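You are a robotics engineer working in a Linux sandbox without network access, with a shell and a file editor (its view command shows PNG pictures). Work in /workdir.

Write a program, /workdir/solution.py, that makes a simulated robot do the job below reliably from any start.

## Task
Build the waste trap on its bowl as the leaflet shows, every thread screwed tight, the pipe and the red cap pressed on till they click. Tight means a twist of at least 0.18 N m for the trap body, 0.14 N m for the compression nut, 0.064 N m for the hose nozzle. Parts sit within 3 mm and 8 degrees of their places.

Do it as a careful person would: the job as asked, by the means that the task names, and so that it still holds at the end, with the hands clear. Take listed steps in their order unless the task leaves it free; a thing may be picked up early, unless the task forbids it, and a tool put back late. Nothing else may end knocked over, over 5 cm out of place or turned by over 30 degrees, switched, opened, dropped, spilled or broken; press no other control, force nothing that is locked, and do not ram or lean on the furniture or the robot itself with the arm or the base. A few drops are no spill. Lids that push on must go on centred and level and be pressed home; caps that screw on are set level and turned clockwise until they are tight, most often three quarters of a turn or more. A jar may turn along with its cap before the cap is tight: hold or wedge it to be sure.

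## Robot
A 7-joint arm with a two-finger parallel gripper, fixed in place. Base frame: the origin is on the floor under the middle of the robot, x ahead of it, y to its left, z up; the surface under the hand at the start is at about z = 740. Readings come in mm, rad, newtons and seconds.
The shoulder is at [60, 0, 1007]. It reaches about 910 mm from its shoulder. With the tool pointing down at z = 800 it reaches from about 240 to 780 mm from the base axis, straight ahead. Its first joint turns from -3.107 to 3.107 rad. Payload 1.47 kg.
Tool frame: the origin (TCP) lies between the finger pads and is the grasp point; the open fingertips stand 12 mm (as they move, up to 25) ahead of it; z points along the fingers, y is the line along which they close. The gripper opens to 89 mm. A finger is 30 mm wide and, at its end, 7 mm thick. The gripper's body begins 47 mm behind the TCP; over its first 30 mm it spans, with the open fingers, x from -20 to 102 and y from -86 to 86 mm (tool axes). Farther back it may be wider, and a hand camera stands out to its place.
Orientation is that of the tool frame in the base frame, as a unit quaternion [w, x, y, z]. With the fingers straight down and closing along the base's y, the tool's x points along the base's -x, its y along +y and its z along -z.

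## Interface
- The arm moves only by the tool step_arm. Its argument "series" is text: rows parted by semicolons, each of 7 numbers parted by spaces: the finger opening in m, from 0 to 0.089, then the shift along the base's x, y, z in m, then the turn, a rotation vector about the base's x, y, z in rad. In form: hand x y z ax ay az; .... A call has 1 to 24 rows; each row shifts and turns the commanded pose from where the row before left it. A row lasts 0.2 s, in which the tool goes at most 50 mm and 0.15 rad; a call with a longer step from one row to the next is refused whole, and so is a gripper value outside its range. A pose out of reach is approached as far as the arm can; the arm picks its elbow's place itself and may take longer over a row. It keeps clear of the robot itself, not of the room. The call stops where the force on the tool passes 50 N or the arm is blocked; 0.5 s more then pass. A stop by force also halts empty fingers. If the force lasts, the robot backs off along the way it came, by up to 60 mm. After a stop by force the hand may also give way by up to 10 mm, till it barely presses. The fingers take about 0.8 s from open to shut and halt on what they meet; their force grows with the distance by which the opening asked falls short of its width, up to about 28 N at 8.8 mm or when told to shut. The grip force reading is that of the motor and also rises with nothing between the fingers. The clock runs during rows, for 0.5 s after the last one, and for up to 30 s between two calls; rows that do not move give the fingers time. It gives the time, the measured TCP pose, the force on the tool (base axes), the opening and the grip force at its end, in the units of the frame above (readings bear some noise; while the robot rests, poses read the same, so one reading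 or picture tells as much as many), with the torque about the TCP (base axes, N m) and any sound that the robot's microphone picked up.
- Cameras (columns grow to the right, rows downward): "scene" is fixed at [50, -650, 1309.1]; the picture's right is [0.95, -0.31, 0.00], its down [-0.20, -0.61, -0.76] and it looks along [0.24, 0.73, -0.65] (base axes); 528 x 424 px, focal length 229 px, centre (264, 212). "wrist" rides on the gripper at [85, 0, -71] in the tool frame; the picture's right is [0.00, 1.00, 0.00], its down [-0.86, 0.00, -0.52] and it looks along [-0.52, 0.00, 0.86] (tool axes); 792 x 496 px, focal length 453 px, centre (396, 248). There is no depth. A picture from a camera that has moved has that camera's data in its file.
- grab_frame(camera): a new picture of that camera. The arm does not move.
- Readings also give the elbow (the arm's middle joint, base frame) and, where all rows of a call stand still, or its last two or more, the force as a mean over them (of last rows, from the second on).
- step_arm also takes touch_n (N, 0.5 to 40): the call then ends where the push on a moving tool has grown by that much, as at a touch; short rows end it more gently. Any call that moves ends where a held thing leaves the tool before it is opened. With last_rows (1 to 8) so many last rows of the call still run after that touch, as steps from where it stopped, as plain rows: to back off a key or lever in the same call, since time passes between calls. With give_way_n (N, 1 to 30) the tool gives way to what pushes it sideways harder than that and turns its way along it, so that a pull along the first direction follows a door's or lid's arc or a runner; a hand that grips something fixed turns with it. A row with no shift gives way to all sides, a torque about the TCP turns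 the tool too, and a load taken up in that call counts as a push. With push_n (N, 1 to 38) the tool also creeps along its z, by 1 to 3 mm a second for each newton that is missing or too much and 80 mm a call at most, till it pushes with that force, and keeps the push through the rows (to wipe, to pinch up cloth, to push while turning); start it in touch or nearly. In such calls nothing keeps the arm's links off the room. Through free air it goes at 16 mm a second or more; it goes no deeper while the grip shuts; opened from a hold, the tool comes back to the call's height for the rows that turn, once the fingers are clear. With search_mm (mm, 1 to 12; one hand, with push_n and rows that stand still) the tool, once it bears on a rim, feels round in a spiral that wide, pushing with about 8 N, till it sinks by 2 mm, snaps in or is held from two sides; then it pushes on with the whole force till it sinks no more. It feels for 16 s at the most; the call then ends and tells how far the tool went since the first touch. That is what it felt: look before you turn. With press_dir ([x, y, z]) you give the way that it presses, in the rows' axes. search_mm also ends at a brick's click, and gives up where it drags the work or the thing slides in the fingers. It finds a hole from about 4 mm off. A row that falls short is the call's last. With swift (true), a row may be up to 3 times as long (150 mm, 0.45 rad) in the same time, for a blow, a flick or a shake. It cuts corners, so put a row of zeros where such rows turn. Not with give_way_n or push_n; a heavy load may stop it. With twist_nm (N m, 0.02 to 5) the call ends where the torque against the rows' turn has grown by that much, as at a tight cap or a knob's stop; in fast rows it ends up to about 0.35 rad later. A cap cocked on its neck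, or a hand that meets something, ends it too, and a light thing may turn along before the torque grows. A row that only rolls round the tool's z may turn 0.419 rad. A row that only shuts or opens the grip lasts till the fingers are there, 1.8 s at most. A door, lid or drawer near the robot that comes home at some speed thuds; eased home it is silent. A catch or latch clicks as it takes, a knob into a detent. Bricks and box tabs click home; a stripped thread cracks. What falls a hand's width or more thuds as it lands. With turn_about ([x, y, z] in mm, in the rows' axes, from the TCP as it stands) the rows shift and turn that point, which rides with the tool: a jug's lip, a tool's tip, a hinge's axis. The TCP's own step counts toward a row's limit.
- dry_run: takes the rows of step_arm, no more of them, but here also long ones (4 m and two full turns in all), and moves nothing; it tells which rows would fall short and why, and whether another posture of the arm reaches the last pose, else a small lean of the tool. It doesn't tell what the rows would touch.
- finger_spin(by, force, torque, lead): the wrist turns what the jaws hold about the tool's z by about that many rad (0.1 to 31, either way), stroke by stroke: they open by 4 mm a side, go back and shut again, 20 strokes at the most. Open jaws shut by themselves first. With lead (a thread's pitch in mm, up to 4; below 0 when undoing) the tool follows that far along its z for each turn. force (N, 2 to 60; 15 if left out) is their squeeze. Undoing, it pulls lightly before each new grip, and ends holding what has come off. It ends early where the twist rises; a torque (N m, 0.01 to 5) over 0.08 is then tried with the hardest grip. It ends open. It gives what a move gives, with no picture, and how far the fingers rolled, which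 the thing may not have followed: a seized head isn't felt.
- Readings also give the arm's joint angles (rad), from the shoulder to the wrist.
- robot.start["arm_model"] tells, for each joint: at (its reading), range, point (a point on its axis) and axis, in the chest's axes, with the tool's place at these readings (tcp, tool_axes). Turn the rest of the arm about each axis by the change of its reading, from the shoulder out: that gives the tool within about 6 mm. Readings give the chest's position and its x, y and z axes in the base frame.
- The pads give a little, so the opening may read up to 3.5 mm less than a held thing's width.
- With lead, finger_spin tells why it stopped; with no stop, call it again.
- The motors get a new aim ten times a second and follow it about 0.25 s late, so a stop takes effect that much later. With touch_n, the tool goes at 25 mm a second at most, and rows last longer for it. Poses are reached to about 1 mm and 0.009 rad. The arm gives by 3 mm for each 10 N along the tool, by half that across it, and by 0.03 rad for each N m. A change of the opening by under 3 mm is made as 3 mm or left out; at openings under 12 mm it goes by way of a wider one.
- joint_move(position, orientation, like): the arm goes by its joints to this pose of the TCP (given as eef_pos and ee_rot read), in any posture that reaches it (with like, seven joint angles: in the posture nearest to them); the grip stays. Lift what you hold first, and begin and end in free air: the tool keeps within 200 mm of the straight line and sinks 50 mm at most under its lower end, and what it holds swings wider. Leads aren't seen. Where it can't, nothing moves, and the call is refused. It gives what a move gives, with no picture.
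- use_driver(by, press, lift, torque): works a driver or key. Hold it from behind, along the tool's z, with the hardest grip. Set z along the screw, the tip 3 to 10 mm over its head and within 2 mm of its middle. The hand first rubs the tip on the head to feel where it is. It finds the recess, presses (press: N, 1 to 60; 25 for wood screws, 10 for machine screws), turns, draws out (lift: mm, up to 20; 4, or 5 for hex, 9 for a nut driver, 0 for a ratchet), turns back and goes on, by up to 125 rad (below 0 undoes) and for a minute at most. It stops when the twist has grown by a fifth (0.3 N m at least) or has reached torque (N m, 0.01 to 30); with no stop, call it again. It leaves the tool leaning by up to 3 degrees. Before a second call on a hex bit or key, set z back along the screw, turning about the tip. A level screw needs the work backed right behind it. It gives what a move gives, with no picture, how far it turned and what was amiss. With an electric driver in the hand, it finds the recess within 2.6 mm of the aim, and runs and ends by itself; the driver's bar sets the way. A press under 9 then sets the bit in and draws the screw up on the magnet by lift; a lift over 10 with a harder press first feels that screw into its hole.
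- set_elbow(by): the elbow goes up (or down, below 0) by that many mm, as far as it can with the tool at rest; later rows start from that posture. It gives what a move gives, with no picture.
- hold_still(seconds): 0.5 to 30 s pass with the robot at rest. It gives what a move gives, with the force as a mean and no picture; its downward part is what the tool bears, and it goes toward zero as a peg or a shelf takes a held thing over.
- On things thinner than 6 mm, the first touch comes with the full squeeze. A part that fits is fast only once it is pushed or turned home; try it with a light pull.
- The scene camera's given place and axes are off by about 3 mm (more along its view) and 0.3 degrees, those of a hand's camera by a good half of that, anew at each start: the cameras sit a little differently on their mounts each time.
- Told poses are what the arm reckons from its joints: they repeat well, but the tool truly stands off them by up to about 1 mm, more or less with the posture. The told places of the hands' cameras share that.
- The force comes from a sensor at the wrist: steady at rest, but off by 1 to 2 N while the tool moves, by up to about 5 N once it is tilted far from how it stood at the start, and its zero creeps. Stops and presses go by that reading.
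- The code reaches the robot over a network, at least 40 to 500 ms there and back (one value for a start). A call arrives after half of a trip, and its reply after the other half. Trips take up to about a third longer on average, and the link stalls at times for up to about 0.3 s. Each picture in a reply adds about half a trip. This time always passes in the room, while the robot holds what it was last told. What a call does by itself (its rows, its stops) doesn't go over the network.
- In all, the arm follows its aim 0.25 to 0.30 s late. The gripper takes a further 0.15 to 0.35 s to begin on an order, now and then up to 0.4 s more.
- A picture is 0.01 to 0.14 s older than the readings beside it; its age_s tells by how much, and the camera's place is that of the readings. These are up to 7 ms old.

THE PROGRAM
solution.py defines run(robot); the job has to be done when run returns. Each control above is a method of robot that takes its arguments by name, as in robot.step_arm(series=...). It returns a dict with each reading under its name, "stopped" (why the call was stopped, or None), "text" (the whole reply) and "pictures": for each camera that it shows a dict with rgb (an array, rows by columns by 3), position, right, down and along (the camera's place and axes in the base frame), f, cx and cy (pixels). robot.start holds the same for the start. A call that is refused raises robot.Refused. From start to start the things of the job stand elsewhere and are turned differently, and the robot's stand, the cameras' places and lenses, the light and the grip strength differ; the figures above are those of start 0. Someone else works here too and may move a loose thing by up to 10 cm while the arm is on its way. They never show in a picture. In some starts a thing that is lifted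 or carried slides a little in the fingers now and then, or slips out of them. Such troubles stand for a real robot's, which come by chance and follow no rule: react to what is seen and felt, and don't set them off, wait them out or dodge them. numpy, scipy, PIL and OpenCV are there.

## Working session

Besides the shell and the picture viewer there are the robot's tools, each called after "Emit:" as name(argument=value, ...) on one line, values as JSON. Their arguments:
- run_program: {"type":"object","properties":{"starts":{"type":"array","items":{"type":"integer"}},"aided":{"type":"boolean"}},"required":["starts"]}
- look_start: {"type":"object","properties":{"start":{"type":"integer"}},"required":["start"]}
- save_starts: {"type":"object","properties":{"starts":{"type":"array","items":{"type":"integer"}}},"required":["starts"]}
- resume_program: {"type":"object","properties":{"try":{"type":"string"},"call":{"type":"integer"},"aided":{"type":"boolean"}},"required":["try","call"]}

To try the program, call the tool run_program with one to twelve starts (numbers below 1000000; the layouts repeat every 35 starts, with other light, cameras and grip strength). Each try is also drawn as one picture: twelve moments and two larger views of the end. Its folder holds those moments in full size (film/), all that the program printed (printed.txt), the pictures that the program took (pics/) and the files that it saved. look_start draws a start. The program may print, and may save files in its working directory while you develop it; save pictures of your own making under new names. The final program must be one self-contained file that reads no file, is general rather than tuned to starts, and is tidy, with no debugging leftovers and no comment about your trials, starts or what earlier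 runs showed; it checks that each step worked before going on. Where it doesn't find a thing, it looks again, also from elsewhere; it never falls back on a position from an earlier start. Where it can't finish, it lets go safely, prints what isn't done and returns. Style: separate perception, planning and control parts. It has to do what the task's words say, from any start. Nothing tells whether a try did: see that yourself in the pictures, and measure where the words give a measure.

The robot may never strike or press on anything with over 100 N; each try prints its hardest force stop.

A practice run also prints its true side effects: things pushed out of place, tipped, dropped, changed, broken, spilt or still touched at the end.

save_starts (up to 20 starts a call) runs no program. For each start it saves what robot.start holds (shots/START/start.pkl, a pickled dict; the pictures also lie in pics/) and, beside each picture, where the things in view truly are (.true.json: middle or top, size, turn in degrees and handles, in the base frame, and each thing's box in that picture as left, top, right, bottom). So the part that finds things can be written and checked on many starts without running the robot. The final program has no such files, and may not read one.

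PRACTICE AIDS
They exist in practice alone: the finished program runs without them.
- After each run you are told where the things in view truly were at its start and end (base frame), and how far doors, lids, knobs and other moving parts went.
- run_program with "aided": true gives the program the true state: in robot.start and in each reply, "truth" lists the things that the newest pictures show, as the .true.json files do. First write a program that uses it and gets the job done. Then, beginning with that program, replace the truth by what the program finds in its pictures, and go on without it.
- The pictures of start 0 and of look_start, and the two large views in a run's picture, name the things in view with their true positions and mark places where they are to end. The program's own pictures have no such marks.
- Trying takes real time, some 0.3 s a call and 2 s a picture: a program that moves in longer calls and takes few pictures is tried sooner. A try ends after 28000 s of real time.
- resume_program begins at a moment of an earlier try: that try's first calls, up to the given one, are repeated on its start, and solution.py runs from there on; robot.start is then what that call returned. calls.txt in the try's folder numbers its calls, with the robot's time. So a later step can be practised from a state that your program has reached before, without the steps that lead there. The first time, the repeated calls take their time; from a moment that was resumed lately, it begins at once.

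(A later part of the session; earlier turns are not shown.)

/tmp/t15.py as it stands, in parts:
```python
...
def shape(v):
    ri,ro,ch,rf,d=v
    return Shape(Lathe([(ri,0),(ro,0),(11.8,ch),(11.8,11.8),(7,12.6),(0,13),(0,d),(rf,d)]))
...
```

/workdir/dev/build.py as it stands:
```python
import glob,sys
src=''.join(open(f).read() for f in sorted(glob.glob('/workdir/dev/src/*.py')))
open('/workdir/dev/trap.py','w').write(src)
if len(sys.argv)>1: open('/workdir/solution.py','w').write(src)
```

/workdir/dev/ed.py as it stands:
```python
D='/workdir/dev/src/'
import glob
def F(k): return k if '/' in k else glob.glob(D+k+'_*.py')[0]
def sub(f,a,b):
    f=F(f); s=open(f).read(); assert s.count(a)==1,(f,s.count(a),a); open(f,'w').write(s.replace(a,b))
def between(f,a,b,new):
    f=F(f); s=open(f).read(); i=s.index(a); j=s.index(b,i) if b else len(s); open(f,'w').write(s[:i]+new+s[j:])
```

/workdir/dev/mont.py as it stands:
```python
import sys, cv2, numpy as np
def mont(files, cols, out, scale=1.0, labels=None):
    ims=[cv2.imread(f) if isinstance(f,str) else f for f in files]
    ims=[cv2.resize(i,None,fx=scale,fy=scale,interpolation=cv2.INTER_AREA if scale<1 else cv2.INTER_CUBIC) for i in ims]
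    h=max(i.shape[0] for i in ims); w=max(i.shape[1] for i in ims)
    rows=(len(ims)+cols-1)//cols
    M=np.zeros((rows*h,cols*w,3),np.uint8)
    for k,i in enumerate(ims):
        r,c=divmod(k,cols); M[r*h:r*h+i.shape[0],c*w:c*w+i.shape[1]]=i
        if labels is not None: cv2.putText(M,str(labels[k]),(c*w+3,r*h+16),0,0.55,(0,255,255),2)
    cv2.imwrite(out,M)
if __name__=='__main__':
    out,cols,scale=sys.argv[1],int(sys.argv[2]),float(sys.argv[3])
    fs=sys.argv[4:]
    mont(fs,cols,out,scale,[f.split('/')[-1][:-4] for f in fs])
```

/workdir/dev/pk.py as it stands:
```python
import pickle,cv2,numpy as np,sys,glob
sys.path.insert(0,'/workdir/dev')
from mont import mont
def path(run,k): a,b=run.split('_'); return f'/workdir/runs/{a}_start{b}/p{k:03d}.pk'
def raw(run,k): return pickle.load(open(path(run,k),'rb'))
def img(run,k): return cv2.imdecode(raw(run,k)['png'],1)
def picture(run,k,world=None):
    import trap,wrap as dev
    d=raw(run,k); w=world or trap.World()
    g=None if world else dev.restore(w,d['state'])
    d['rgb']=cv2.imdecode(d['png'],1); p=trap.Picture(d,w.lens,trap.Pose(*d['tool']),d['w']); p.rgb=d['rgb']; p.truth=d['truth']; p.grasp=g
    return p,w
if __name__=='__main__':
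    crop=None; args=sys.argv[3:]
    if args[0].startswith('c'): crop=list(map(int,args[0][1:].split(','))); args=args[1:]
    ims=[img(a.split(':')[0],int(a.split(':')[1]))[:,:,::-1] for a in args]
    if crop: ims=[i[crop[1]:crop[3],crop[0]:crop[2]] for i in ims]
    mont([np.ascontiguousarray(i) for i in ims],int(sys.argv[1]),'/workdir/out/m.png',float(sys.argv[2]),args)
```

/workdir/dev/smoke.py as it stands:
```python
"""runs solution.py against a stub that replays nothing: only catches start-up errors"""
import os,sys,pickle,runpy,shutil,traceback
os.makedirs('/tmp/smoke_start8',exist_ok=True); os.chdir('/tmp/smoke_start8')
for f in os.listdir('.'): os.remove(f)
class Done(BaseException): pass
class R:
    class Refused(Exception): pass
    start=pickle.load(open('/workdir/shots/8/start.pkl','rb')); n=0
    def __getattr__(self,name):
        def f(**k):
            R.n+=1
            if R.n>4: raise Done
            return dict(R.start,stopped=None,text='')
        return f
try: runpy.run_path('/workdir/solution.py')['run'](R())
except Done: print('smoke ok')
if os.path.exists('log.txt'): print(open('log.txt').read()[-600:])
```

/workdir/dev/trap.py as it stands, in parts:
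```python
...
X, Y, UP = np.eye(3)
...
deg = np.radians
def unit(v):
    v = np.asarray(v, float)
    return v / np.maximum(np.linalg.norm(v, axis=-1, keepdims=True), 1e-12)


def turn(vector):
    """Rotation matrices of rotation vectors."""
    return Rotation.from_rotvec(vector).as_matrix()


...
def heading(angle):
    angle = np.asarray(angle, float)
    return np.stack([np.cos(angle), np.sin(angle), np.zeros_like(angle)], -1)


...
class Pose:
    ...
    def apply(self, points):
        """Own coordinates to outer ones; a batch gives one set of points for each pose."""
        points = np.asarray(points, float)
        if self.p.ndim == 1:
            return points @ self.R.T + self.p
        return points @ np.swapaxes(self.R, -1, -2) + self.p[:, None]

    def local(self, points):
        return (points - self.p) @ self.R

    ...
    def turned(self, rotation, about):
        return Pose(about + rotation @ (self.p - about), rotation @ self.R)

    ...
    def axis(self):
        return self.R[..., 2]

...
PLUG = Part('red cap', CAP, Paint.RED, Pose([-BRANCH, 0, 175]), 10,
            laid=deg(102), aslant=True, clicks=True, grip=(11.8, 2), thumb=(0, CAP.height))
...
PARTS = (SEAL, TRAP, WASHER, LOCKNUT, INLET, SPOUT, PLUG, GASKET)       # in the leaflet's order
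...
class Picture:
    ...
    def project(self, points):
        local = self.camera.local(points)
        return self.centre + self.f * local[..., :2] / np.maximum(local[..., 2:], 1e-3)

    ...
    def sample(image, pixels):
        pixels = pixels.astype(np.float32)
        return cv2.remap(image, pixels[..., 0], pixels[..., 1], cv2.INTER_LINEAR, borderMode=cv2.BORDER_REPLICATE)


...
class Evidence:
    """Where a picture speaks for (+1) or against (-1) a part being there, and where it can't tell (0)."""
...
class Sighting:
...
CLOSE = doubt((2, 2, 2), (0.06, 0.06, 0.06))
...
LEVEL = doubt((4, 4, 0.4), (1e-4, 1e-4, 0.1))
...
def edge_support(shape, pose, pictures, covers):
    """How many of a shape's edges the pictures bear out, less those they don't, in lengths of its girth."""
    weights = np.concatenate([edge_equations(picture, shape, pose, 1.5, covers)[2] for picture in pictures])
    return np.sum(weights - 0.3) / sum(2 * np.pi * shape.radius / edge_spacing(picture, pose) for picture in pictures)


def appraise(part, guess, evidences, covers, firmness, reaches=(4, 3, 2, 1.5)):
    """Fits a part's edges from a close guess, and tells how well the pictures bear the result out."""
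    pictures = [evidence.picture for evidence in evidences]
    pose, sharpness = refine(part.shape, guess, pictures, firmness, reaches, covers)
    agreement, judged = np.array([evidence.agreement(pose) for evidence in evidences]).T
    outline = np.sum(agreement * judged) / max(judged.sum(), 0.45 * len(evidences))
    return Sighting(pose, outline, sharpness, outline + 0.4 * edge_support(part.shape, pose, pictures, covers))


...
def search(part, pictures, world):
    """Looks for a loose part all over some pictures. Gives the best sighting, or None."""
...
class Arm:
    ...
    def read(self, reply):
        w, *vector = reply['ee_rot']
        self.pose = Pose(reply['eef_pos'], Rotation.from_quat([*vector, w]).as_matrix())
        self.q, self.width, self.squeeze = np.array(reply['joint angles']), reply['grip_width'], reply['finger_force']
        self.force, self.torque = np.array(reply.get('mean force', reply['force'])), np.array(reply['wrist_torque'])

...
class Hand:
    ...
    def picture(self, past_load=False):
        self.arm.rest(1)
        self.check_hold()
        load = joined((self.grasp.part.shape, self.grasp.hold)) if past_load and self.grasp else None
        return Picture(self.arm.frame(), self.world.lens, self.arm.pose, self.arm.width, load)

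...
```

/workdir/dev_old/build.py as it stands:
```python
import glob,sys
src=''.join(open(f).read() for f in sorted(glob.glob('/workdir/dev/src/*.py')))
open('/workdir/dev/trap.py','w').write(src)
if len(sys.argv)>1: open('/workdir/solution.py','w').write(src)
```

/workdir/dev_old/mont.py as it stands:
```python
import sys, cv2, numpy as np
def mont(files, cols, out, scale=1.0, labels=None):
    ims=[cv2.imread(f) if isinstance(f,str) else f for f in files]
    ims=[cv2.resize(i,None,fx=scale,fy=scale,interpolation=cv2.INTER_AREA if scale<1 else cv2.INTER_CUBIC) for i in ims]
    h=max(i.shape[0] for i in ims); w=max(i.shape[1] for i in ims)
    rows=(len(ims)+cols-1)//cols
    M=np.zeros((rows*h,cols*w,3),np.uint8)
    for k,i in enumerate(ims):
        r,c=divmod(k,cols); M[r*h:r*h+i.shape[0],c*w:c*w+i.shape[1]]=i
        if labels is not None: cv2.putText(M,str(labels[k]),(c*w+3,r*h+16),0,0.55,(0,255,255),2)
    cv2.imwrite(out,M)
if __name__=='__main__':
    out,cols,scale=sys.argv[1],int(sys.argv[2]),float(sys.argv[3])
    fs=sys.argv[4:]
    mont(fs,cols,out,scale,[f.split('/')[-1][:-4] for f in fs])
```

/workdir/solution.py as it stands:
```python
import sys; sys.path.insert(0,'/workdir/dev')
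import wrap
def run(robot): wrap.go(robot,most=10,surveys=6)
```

```bash
cd /workdir; cat > /tmp/c2.py <<'E'
import sys,glob,re,pickle; sys.path.insert(0,'/workdir/dev')
import pk,trap,numpy as np
from trap import *
def hollow(pose,pics):
    """log tone inside the mouth less that on the rim, for whichever end faces the camera"""
    out=[]
    for p in pics:
        eye=pose.local(p.camera.p); z=0 if eye[2]<0 else 11.8 if eye[2]>13 else None
        if z is None: continue
        view=abs(unit(eye-[0,0,z])[2])
        ring=heading(deg(np.arange(0,360,10)))
        t=[p.sample(p.tones,p.project(pose.apply(np.vstack([r*ring+z*UP for r in rs])))[None])[0,:,0] for rs in ((7,8.5),(10.9,))]
        out.append(f"{'O' if z==0 else 'C'}{view:.1f}:{np.median(t[0])-np.median(t[1]):+.2f}")
    return out
for d in sorted(glob.glob('runs/04[4-9]_start*')+glob.glob('runs/05[0-6]_start*')+glob.glob('runs/066_start*')):
    try: L=open(d+'/log.txt').read()
    except: continue
    run=d[5:8]+'_'+d.split('start')[1]
    for m in re.finditer(r'search\(red cap \[pic(\d+) pic(\d+)\]\) -> S\(.*? mid\[(.*?)\] true@0:.*? t(\d+) ',L):
        ks=[int(m.group(1)),int(m.group(2))]
        try: p,w=pk.picture(run,ks[0]); pics=[p,pk.picture(run,ks[1],w)[0]]
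        except Exception as e: continue
        s=trap.search(PLUG,pics,w)
        if s is None: continue
        ev=[Evidence(p,PLUG,w) for p in pics]; o=[]
        for flip in (0,1):
            pose=s.pose.turned(turn(flip*np.pi*s.pose.R[:,0]),s.pose.apply(PLUG.shape.middle))
            o.append(appraise(PLUG,pose,ev,[],CLOSE))
        print(run,ks[0],'true t',m.group(4),'seen',f'{np.degrees(s.pose.tilt):.0f}',f'margin {o[0].merit-o[1].merit:+.2f}',hollow(o[0].pose,pics),flush=True)
E
timeout 560 python3 /tmp/c2.py > /tmp/c2.out; wc -l /tmp/c2.out; sort -k5n -s /tmp/c2.out | tr -d "'[]," | awk '{print}' | head -130
```

```text
118 /tmp/c2.out
044_21 90 true t 0 seen 0 margin +0.05 C0.8:+0.05 C0.9:+0.04
044_24 62 true t 0 seen 0 margin +0.05 C0.9:+0.04 C0.8:+0.05
044_25 66 true t 0 seen 0 margin +0.10 C0.8:+0.06 C0.9:+0.02
053_10 114 true t 0 seen 0 margin +0.08 C0.9:+0.02 C0.8:+0.05
053_10 121 true t 0 seen 0 margin +0.08 C0.8:+0.07 C0.8:+0.07
053_10 124 true t 0 seen 2 margin +0.09 C1.0:+0.07 C0.8:+0.09
053_10 129 true t 0 seen 0 margin +0.07 C0.9:+0.08 C0.8:+0.09
053_26 125 true t 0 seen 0 margin +0.07 C0.8:+0.10 C0.9:+0.07
053_26 132 true t 0 seen 0 margin +0.08 C0.8:+0.07 C0.9:+0.02
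053_26 134 true t 0 seen 0 margin +0.10 C0.8:+0.04 C0.9:+0.06
053_30 111 true t 0 seen 0 margin +0.08 C0.8:+0.04 C0.9:+0.04
053_30 116 true t 0 seen 0 margin +0.09 C1.0:+0.05 C0.9:+0.04
054_70 71 true t 0 seen 0 margin +0.06 C0.9:+0.05 C0.8:+0.04
054_72 92 true t 0 seen 0 margin +0.07 C0.8:+0.04 C0.9:+0.04
054_73 87 true t 0 seen 0 margin +0.09 C0.8:+0.04 C0.9:+0.03
054_75 75 true t 0 seen 0 margin +0.09 C0.9:+0.02 C0.8:+0.05
054_76 87 true t 0 seen 0 margin +0.08 C0.8:+0.07 C0.9:+0.04
054_78 60 true t 0 seen 0 margin +0.08 C0.9:+0.01 C0.8:+0.08
054_79 67 true t 0 seen 0 margin +0.11 C0.9:+0.04 C0.8:+0.05
054_81 86 true t 0 seen 0 margin +0.05 C0.8:+0.04 C0.9:+0.04
055_101 75 true t 0 seen 0 margin +0.10 C0.8:+0.05 C0.9:+0.03
055_102 80 true t 0 seen 0 margin +0.12 C0.9:+0.05 C0.8:+0.03
055_82 63 true t 0 seen 0 margin +0.11 C0.8:+0.05 C0.9:+0.03
055_83 73 true t 0 seen 0 margin +0.08 C0.8:+0.08 C0.9:+0.05
055_84 62 true t 0 seen 0 margin +0.09 C0.8:+0.05 C0.9:+0.03
055_85 67 true t 0 seen 0 margin +0.07 C0.8:+0.05 C0.9:+0.03
055_86 84 true t 0 seen 0 margin +0.09 C0.8:+0.05 C0.9:+0.04
055_87 64 true t 0 seen 0 margin +0.10 C0.8:+0.06 C0.9:+0.05
055_91 70 true t 0 seen 0 margin +0.04 C0.9:+0.07 C0.8:+0.06
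055_97 111 true t 0 seen 0 margin +0.09 C0.8:+0.03 C0.9:+0.05
055_97 116 true t 0 seen 0 margin +0.09 C0.8:+0.05 C0.9:+0.05
055_98 94 true t 0 seen 0 margin +0.09 C0.8:+0.05 C0.9:+0.01
055_99 73 true t 0 seen 0 margin +0.10 C0.9:+0.09 C0.8:+0.06
056_115 111 true t 0 seen 0 margin +0.10 C0.9:+0.06 C0.8:+0.06
056_115 133 true t 0 seen 0 margin +0.08 C0.9:+0.08 C0.8:+0.08
056_127 138 true t 0 seen 0 margin +0.07 C0.8:+0.03 C0.9:+0.03
056_128 130 true t 0 seen 0 margin +0.09 C0.9:+0.04 C0.8:+0.03
056_131 106 true t 0 seen 0 margin +0.10 C0.8:+0.09 C0.9:+0.08
056_131 113 true t 0 seen 0 margin +0.11 C0.8:+0.03 C0.8:+0.06
056_131 118 true t 0 seen 0 margin +0.09 C0.8:+0.06 C0.9:+0.03
066_141 82 true t 0 seen 0 margin +0.10 C0.9:+0.04 C0.8:+0.03
066_144 73 true t 0 seen 0 margin +0.09 C0.8:+0.05 C0.9:+0.03
066_147 66 true t 0 seen 0 margin +0.11 C0.8:+0.05 C0.9:+0.03
066_158 68 true t 0 seen 0 margin +0.08 C0.8:+0.04 C0.9:+0.05
066_159 79 true t 0 seen 0 margin +0.09 C0.8:+0.03 C0.9:+0.02
066_159 82 true t 0 seen 0 margin +0.09 C0.9:+0.03 C0.9:+0.06
066_160 62 true t 0 seen 0 margin +0.09 C0.8:+0.05 C0.9:+0.03
066_160 65 true t 0 seen 0 margin +0.10 C0.9:+0.03 C0.9:+0.04
066_160 67 true t 0 seen 0 margin +0.09 C0.8:+0.03 C0.9:+0.05
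066_162 76 true t 0 seen 0 margin +0.11 C0.8:+0.05 C0.9:+0.04
066_163 112 true t 0 seen 0 margin +0.09 C0.9:+0.05 C0.8:+0.05
066_164 60 true t 0 seen 0 margin +0.10 C0.9:+0.04 C0.8:+0.04
066_164 63 true t 0 seen 0 margin +0.07 C0.8:+0.04 C0.7:+0.07
066_164 65 true t 0 seen 0 margin +0.08 C0.8:+0.05 C0.9:+0.03
066_165 82 true t 0 seen 0 margin +0.11 C0.8:+0.03 C0.9:+0.04
066_173 65 true t 0 seen 1 margin +0.08 C0.9:+0.08 C0.8:+0.04
066_174 65 true t 0 seen 0 margin +0.08 C0.8:+0.05 C0.9:+0.04
044_21 73 true t 90 seen 98 margin +0.01 O0.6:-0.17
044_21 82 true t 90 seen 93 margin +0.05 O0.6:-0.43
044_22 64 true t 90 seen 93 margin +0.09 O0.6:-0.52
044_23 79 true t 90 seen 91 margin +0.09 O0.4:-0.47 O0.1:-0.06
044_27 77 true t 90 seen 94 margin +0.03 O0.6:-0.44 C0.0:+0.03
044_28 82 true t 90 seen 95 margin +0.09 O0.6:-0.51
054_72 87 true t 90 seen 95 margin +0.09 O0.6:-0.42 O0.0:+0.07
054_75 70 true t 90 seen 93 margin +0.06 O0.6:-0.48
055_101 70 true t 90 seen 91 margin -0.03 O0.6:-0.47 C0.1:-0.02
055_91 65 true t 90 seen 90 margin +0.16 O0.5:-0.41 O0.1:-0.26
055_97 106 true t 90 seen 91 margin +0.12 O0.6:-0.36 O0.0:+0.01
055_98 89 true t 90 seen 90 margin +0.11 O0.5:-0.47 O0.0:+0.01
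056_115 128 true t 90 seen 89 margin +0.16 O0.3:-0.51 O0.0:+0.00
056_127 123 true t 90 seen 92 margin +0.05 C0.5:-0.45 O0.0:+0.01
056_127 133 true t 90 seen 94 margin +0.03 O0.6:-0.44
056_127 148 true t 90 seen 91 margin +0.08 O0.6:-0.32 O0.0:+0.07
056_128 125 true t 90 seen 90 margin +0.09 O0.4:-0.41 O0.1:-0.06
066_162 71 true t 90 seen 91 margin +0.24 O0.6:-0.52 O0.0:+0.00
066_163 84 true t 90 seen 90 margin +0.02 C0.4:-0.47 O0.1:-0.06
066_163 94 true t 90 seen 89 margin +0.06 C0.4:-0.52 O0.1:-0.05
066_163 108 true t 90 seen 89 margin +0.05 C0.4:-0.44 O0.1:-0.04
056_128 137 true t 133 seen 132 margin +0.09 O0.9:-0.83 O0.8:-0.67
056_128 139 true t 133 seen 132 margin +0.05 O0.8:-0.86 O0.8:-0.67
056_128 141 true t 133 seen 132 margin +0.06 O0.8:-0.85 O0.8:-0.70
056_128 143 true t 133 seen 132 margin +0.05 O0.8:-0.84 O0.8:-0.64
056_128 145 true t 133 seen 132 margin +0.09 O0.9:-0.85 O0.8:-0.68
056_128 147 true t 133 seen 132 margin +0.08 O0.8:-0.86 O0.8:-0.63
056_128 149 true t 133 seen 132 margin +0.09 O0.8:-0.85 O0.8:-0.65
056_128 151 true t 133 seen 132 margin +0.09 O0.9:-0.85 O0.8:-0.69
056_128 153 true t 133 seen 132 margin +0.06 O0.8:-0.87 O0.8:-0.70
044_21 63 true t 180 seen 180 margin -0.02 O0.8:-0.93 O0.9:-0.90
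044_21 68 true t 180 seen 180 margin +0.06 O0.8:-0.88 O0.9:-0.90
044_22 59 true t 180 seen 180 margin +0.11 O0.8:-0.97 O0.9:-0.93
044_23 74 true t 180 seen 180 margin +0.08 O0.9:-0.72 O0.9:-0.82
044_27 72 true t 180 seen 180 margin +0.06 O0.8:-0.89 O0.9:-0.85
044_28 77 true t 180 seen 180 margin +0.11 O0.9:-0.97 O0.8:-0.87
054_72 82 true t 180 seen 180 margin +0.08 O0.9:-1.02 O0.9:-0.89
054_75 65 true t 180 seen 180 margin +0.09 O0.8:-0.91 O0.9:-0.96
055_101 65 true t 180 seen 180 margin +0.02 O0.8:-0.89 O0.9:-0.91
055_91 60 true t 180 seen 180 margin +0.15 O0.8:-1.04 O0.9:-1.04
055_97 76 true t 180 seen 180 margin +0.02 O0.8:-0.82 O0.9:-0.81
055_97 81 true t 180 seen 180 margin +0.07 O0.8:-0.87 O0.9:-0.85
055_97 86 true t 180 seen 180 margin +0.05 O0.8:-0.83 O0.9:-0.84
055_97 91 true t 180 seen 180 margin +0.10 O0.8:-0.81 O0.9:-0.82
055_97 96 true t 180 seen 180 margin +0.08 O0.8:-0.78 O0.9:-0.85
055_97 101 true t 180 seen 180 margin +0.08 O0.8:-0.83 O0.9:-0.85
055_98 79 true t 180 seen 180 margin +0.07 O0.9:-0.91 O0.8:-0.79
055_98 84 true t 180 seen 180 margin +0.07 O0.8:-0.86 O0.9:-0.96
056_115 118 true t 180 seen 180 margin +0.07 O0.7:-0.46 O1.0:-0.56
056_115 120 true t 180 seen 180 margin +0.06 O0.8:-0.53 O0.9:-0.64
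056_115 123 true t 180 seen 180 margin +0.05 O0.8:-0.52 O0.9:-0.57
056_127 118 true t 180 seen 180 margin +0.01 O0.8:-0.83 O0.9:-0.81
056_127 128 true t 180 seen 180 margin +0.07 O0.8:-0.82 O0.9:-0.85
056_127 143 true t 180 seen 180 margin +0.05 O0.8:-0.55 O1.0:-0.54
056_128 120 true t 180 seen 180 margin +0.03 O0.9:-0.92 O0.9:-0.88
066_162 66 true t 180 seen 180 margin +0.09 O0.8:-0.93 O0.9:-0.75
066_163 75 true t 180 seen 180 margin +0.10 O0.9:-1.00 O0.9:-0.91
066_163 79 true t 180 seen 180 margin +0.10 O0.9:-0.97 O0.8:-1.02
066_163 89 true t 180 seen 180 margin +0.09 O0.9:-1.00 O0.8:-1.00
066_163 99 true t 180 seen 180 margin +0.09 O0.9:-0.91 O0.8:-1.07
066_163 103 true t 180 seen 180 margin +0.09 O0.9:-0.99 O0.8:-1.05
```

```bash
cd /workdir; cat > /tmp/e4.py <<'E'
import sys; sys.path.insert(0,'/workdir/dev')
from ed import *
sub('26','''def appraise(part, guess''','''def cap_shade(pose, picture):
    """How well the shade on the end of the cap that shows suits a pose. The open end is dark inside its rim; the closed one is even."""
    facing, ring = unit(pose.local(picture.camera.p))[2], heading(deg(np.arange(0, 360, 10)))
    pixels = picture.project(pose.apply(np.multiply.outer([7.5, 10.9], ring) + (facing > 0) * 11.8 * UP))
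    inside, rim = np.median(picture.sample(picture.tones, pixels)[..., 0], 1)
    return np.sign(facing) * np.clip(inside - rim + 0.15, -0.2, 0.2) * (abs(facing) > 0.25)


def appraise(part, guess''')
sub('26','''    return Sighting(pose, outline, sharpness, outline + 0.4 * edge_support(part.shape, pose, pictures, covers))
''','''    shade = np.mean([cap_shade(pose, picture) for picture in pictures]) if part is PLUG else 0
    return Sighting(pose, outline, sharpness, outline + shade + 0.4 * edge_support(part.shape, pose, pictures, covers))
''')
E
python3 /tmp/e4.py; python3 dev/build.py; timeout 560 python3 /tmp/c2.py > /tmp/c2.out; wc -l /tmp/c2.out; tr -d "'[]," < /tmp/c2.out | awk '$5!=0{print} $5==0{if($9<m||!m)m=$9; n++; if($7>3)print} END{print n,m}' | sort -k5n -s | cut -c1-80
```

```text
118 /tmp/c2.out
57 +0.42
044_21 73 true t 90 seen 98 margin +0.15 O0.6:-0.17
044_21 82 true t 90 seen 93 margin +0.25 O0.6:-0.43
044_22 64 true t 90 seen 93 margin +0.29 O0.6:-0.52
044_23 79 true t 90 seen 91 margin +0.29 O0.4:-0.47 O0.1:-0.06
044_27 77 true t 90 seen 94 margin +0.23 O0.6:-0.44 C0.0:+0.03
044_28 82 true t 90 seen 95 margin +0.29 O0.6:-0.51
054_72 87 true t 90 seen 95 margin +0.29 O0.6:-0.42 O0.0:+0.07
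054_75 70 true t 90 seen 93 margin +0.26 O0.6:-0.48
055_101 70 true t 90 seen 91 margin +0.17 O0.6:-0.47 C0.1:-0.02
055_91 65 true t 90 seen 90 margin +0.36 O0.5:-0.41 O0.1:-0.26
055_97 106 true t 90 seen 91 margin +0.32 O0.6:-0.36 O0.0:+0.01
055_98 89 true t 90 seen 90 margin +0.31 O0.5:-0.47 O0.0:+0.01
056_115 128 true t 90 seen 89 margin +0.36 O0.3:-0.51 O0.0:+0.00
056_127 123 true t 90 seen 95 margin +0.30 O0.6:-0.36 O0.0:+0.09
056_127 133 true t 90 seen 94 margin +0.23 O0.6:-0.44
056_127 148 true t 90 seen 91 margin +0.28 O0.6:-0.32 O0.0:+0.07
056_128 125 true t 90 seen 90 margin +0.29 O0.4:-0.41 O0.1:-0.06
066_162 71 true t 90 seen 91 margin +0.44 O0.6:-0.52 O0.0:+0.00
066_163 84 true t 90 seen 91 margin +0.19 O0.4:-0.37 C0.1:-0.03
066_163 94 true t 90 seen 91 margin +0.18 O0.4:-0.38 C0.1:-0.03
066_163 108 true t 90 seen 91 margin +0.14 O0.4:-0.32 C0.1:-0.02
056_128 137 true t 133 seen 132 margin +0.49 O0.9:-0.83 O0.8:-0.67
056_128 139 true t 133 seen 132 margin +0.45 O0.8:-0.86 O0.8:-0.67
056_128 141 true t 133 seen 132 margin +0.46 O0.8:-0.85 O0.8:-0.70
056_128 143 true t 133 seen 132 margin +0.45 O0.8:-0.84 O0.8:-0.64
056_128 145 true t 133 seen 132 margin +0.49 O0.9:-0.85 O0.8:-0.68
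056_128 147 true t 133 seen 132 margin +0.48 O0.8:-0.86 O0.8:-0.63
056_128 149 true t 133 seen 132 margin +0.49 O0.8:-0.85 O0.8:-0.65
056_128 151 true t 133 seen 132 margin +0.49 O0.9:-0.85 O0.8:-0.69
056_128 153 true t 133 seen 132 margin +0.46 O0.8:-0.87 O0.8:-0.70
044_21 63 true t 180 seen 180 margin +0.38 O0.8:-0.93 O0.9:-0.90
044_21 68 true t 180 seen 180 margin +0.46 O0.8:-0.88 O0.9:-0.90
044_22 59 true t 180 seen 180 margin +0.51 O0.8:-0.97 O0.9:-0.93
044_23 74 true t 180 seen 180 margin +0.48 O0.9:-0.72 O0.9:-0.82
044_27 72 true t 180 seen 180 margin +0.46 O0.8:-0.89 O0.9:-0.85
044_28 77 true t 180 seen 180 margin +0.51 O0.9:-0.97 O0.8:-0.87
054_72 82 true t 180 seen 180 margin +0.48 O0.9:-1.02 O0.9:-0.89
054_75 65 true t 180 seen 180 margin +0.49 O0.8:-0.91 O0.9:-0.96
055_101 65 true t 180 seen 180 margin +0.42 O0.8:-0.89 O0.9:-0.91
055_91 60 true t 180 seen 180 margin +0.55 O0.8:-1.04 O0.9:-1.04
055_97 76 true t 180 seen 180 margin +0.42 O0.8:-0.82 O0.9:-0.81
055_97 81 true t 180 seen 180 margin +0.47 O0.8:-0.87 O0.9:-0.85
055_97 86 true t 180 seen 180 margin +0.45 O0.8:-0.83 O0.9:-0.84
055_97 91 true t 180 seen 180 margin +0.50 O0.8:-0.81 O0.9:-0.82
055_97 96 true t 180 seen 180 margin +0.48 O0.8:-0.78 O0.9:-0.85
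055_97 101 true t 180 seen 180 margin +0.48 O0.8:-0.83 O0.9:-0.85
055_98 79 true t 180 seen 180 margin +0.47 O0.9:-0.91 O0.8:-0.79
055_98 84 true t 180 seen 180 margin +0.47 O0.8:-0.86 O0.9:-0.96
056_115 118 true t 180 seen 180 margin +0.47 O0.7:-0.46 O1.0:-0.56
056_115 120 true t 180 seen 180 margin +0.46 O0.8:-0.53 O0.9:-0.64
056_115 123 true t 180 seen 180 margin +0.45 O0.8:-0.52 O0.9:-0.57
056_127 118 true t 180 seen 180 margin +0.41 O0.8:-0.83 O0.9:-0.81
056_127 128 true t 180 seen 180 margin +0.47 O0.8:-0.82 O0.9:-0.85
056_127 143 true t 180 seen 180 margin +0.45 O0.8:-0.55 O1.0:-0.54
056_128 120 true t 180 seen 180 margin +0.43 O0.9:-0.92 O0.9:-0.88
066_162 66 true t 180 seen 180 margin +0.49 O0.8:-0.93 O0.9:-0.75
066_163 75 true t 180 seen 180 margin +0.50 O0.9:-1.00 O0.9:-0.91
066_163 79 true t 180 seen 180 margin +0.50 O0.9:-0.97 O0.8:-1.02
066_163 89 true t 180 seen 180 margin +0.49 O0.9:-1.00 O0.8:-1.00
066_163 99 true t 180 seen 180 margin +0.49 O0.9:-0.91 O0.8:-1.07
066_163 103 true t 180 seen 180 margin +0.49 O0.9:-0.99 O0.8:-1.05
```

```bash
cd /workdir; cat > /tmp/c3.py <<'E'
import sys,glob,re,pickle; sys.path.insert(0,'/workdir/dev')
import pk,trap,numpy as np
from trap import *
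part={p.name:p for p in PARTS}[sys.argv[1]]
for d in sorted(glob.glob('runs/05[4-6]_start*')+glob.glob('runs/066_start*')):
    L=open(d+'/log.txt').read()
    run=d[5:8]+'_'+d.split('start')[1]
    for m in re.finditer(r'search\('+part.name+r' \[pic(\d+) pic(\d+)\]\) -> S\(<\[(.*?)\] t(\S+) y.*? mid\[(.*?)\] true@0:.*? t(\d+) ',L):
        ks=[int(m.group(1)),int(m.group(2))]
        p,w=pk.picture(run,ks[0]); pics=[p,pk.picture(run,ks[1],w)[0]]
        s=trap.search(part,pics,w)
        if s is None: continue
        ev=[Evidence(p,part,w) for p in pics]; o=[]
        for flip in (0,1):
            pose=s.pose.turned(turn(flip*np.pi*s.pose.R[:,0]),s.pose.apply(part.shape.middle))
            o.append(appraise(part,pose,ev,[],LEVEL if abs(pose.axis[2])>0.99 else CLOSE))
        print(run,ks[0],'true t',m.group(6),'seen',f'{np.degrees(s.pose.tilt):.0f}',f'margin {o[0].merit-o[1].merit:+.2f}',flush=True)
E
timeout 500 python3 /tmp/c3.py "compression nut" | sort -k5n -s | awk '{printf "%s:%s t%s/%s %s | ",$1,$2,$5,$7,$9} NR%4==0{print ""}'
```

```text
054_70:41 t0/1 +0.49 | 054_70:46 t0/0 +0.56 | 054_72:40 t0/0 +0.39 | 054_72:43 t0/0 +0.48 | 
054_72:45 t0/0 +0.54 | 054_72:50 t0/0 +0.44 | 054_73:44 t0/0 +0.61 | 054_73:49 t0/0 +0.57 | 
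054_75:35 t0/0 +0.52 | 054_75:40 t0/0 +0.48 | 054_78:35 t0/1 +0.54 | 054_79:42 t0/0 +0.53 | 
054_81:54 t0/0 +0.48 | 054_81:57 t0/0 +0.51 | 055_101:40 t0/0 +0.46 | 055_102:47 t0/0 +0.45 | 
055_82:35 t0/0 +0.57 | 055_83:38 t0/0 +0.23 | 055_83:43 t0/0 +0.34 | 055_84:37 t0/0 +0.46 | 
055_86:56 t0/0 +0.41 | 055_91:35 t0/0 +0.50 | 055_99:48 t0/0 +0.58 | 056_106:58 t0/2 +0.49 | 
056_106:63 t0/0 +0.58 | 056_106:70 t0/76 +0.14 | 056_109:72 t0/0 +0.48 | 056_109:89 t0/0 +0.50 | 
056_115:53 t0/0 +0.41 | 056_115:72 t0/0 +0.42 | 056_115:75 t0/0 +0.44 | 056_115:77 t0/0 +0.36 | 
056_127:51 t0/0 +0.43 | 056_127:70 t0/0 +0.43 | 056_128:54 t0/0 +0.35 | 056_128:59 t0/0 +0.40 | 
056_128:76 t0/0 +0.51 | 056_131:50 t0/0 +0.41 | 056_131:69 t0/0 +0.41 | 056_135:50 t0/0 +0.44 | 
056_135:67 t0/0 +0.46 | 066_141:43 t0/1 +0.41 | 066_141:48 t0/0 +0.47 | 066_144:45 t0/0 +0.59 | 
066_147:41 t0/0 +0.57 | 066_160:35 t0/0 +0.49 | 066_162:35 t0/0 +0.63 | 066_163:45 t0/0 +0.42 | 
066_163:50 t0/0 +0.52 | 066_165:48 t0/1 +0.40 | 066_165:53 t0/0 +0.32 | 066_173:40 t0/0 +0.28 | 
066_174:35 t0/0 +0.54 | 055_85:42 t19/18 +0.54 | 055_86:51 t19/18 +0.62 | 055_98:46 t19/18 +0.48 | 
055_99:43 t19/18 +0.56 | 056_109:67 t19/18 +0.50 | 066_144:40 t19/18 +0.57 | 055_101:35 t20/19 +0.50 | 
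056_115:48 t20/20 +0.49 | 056_135:45 t20/19 +0.53 | 066_164:35 t20/20 +0.45 | 066_173:35 t20/22 +0.35 | 
054_76:59 t21/21 +0.22 | 055_97:42 t21/20 +0.46 | 056_131:45 t21/20 +0.49 | 066_159:40 t21/20 +0.56 | 
066_158:35 t22/21 +0.53 | 054_79:37 t24/23 +0.46 | 055_87:39 t25/24 +0.58 | 056_109:84 t90/90 +0.16 | 
056_115:67 t90/90 +0.16 | 056_127:65 t90/90 +0.28 | 056_128:71 t90/91 +0.33 | 056_131:64 t90/90 +0.13 | 
056_135:62 t90/90 +0.18 | 056_131:57 t166/166 +0.29 | 056_131:59 t166/167 +0.37 | 056_109:77 t180/180 +0.51 | 
056_109:79 t180/180 +0.53 | 056_115:60 t180/180 +0.42 | 056_115:62 t180/180 +0.55 | 056_127:58 t180/180 +0.44 | 
056_127:60 t180/180 +0.49 | 
```

```bash
cd /workdir && python3 dev/build.py x && wc -l solution.py && python3 dev/smoke.py; head -60 solution.py
```

```text
2715 solution.py
smoke ok
"""Builds the waste trap on its bowl as the leaflet shows.

Sections: geometry, the kit's shapes, perception, planning, control, and the job itself.
Lengths are in mm and angles in rad; poses are in the base frame unless said otherwise.
"""
import copy
import enum
import functools
import itertools
from dataclasses import dataclass

import cv2
import numpy as np
from scipy import ndimage
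from scipy.linalg import block_diag
from scipy.spatial.transform import Rotation


# ======================================================================================
# Geometry
# ======================================================================================

X, Y, UP = np.eye(3)
DOWN = np.diag([-1.0, 1.0, -1.0])       # the tool's axes when it points straight down
deg = np.radians


def unit(v):
    v = np.asarray(v, float)
    return v / np.maximum(np.linalg.norm(v, axis=-1, keepdims=True), 1e-12)


def turn(vector):
    """Rotation matrices of rotation vectors."""
    return Rotation.from_rotvec(vector).as_matrix()


def turn_vector(matrix):
    return Rotation.from_matrix(matrix).as_rotvec()


def yawed(angle):
    return turn(np.multiply.outer(angle, UP))


def pitched(angle):
    return turn(np.multiply.outer(angle, Y))


def heading(angle):
    angle = np.asarray(angle, float)
    return np.stack([np.cos(angle), np.sin(angle), np.zeros_like(angle)], -1)


def bearing(v):
    v = np.asarray(v)
    return np.arctan2(v[..., 1], v[..., 0])


def wrap(angle):
```

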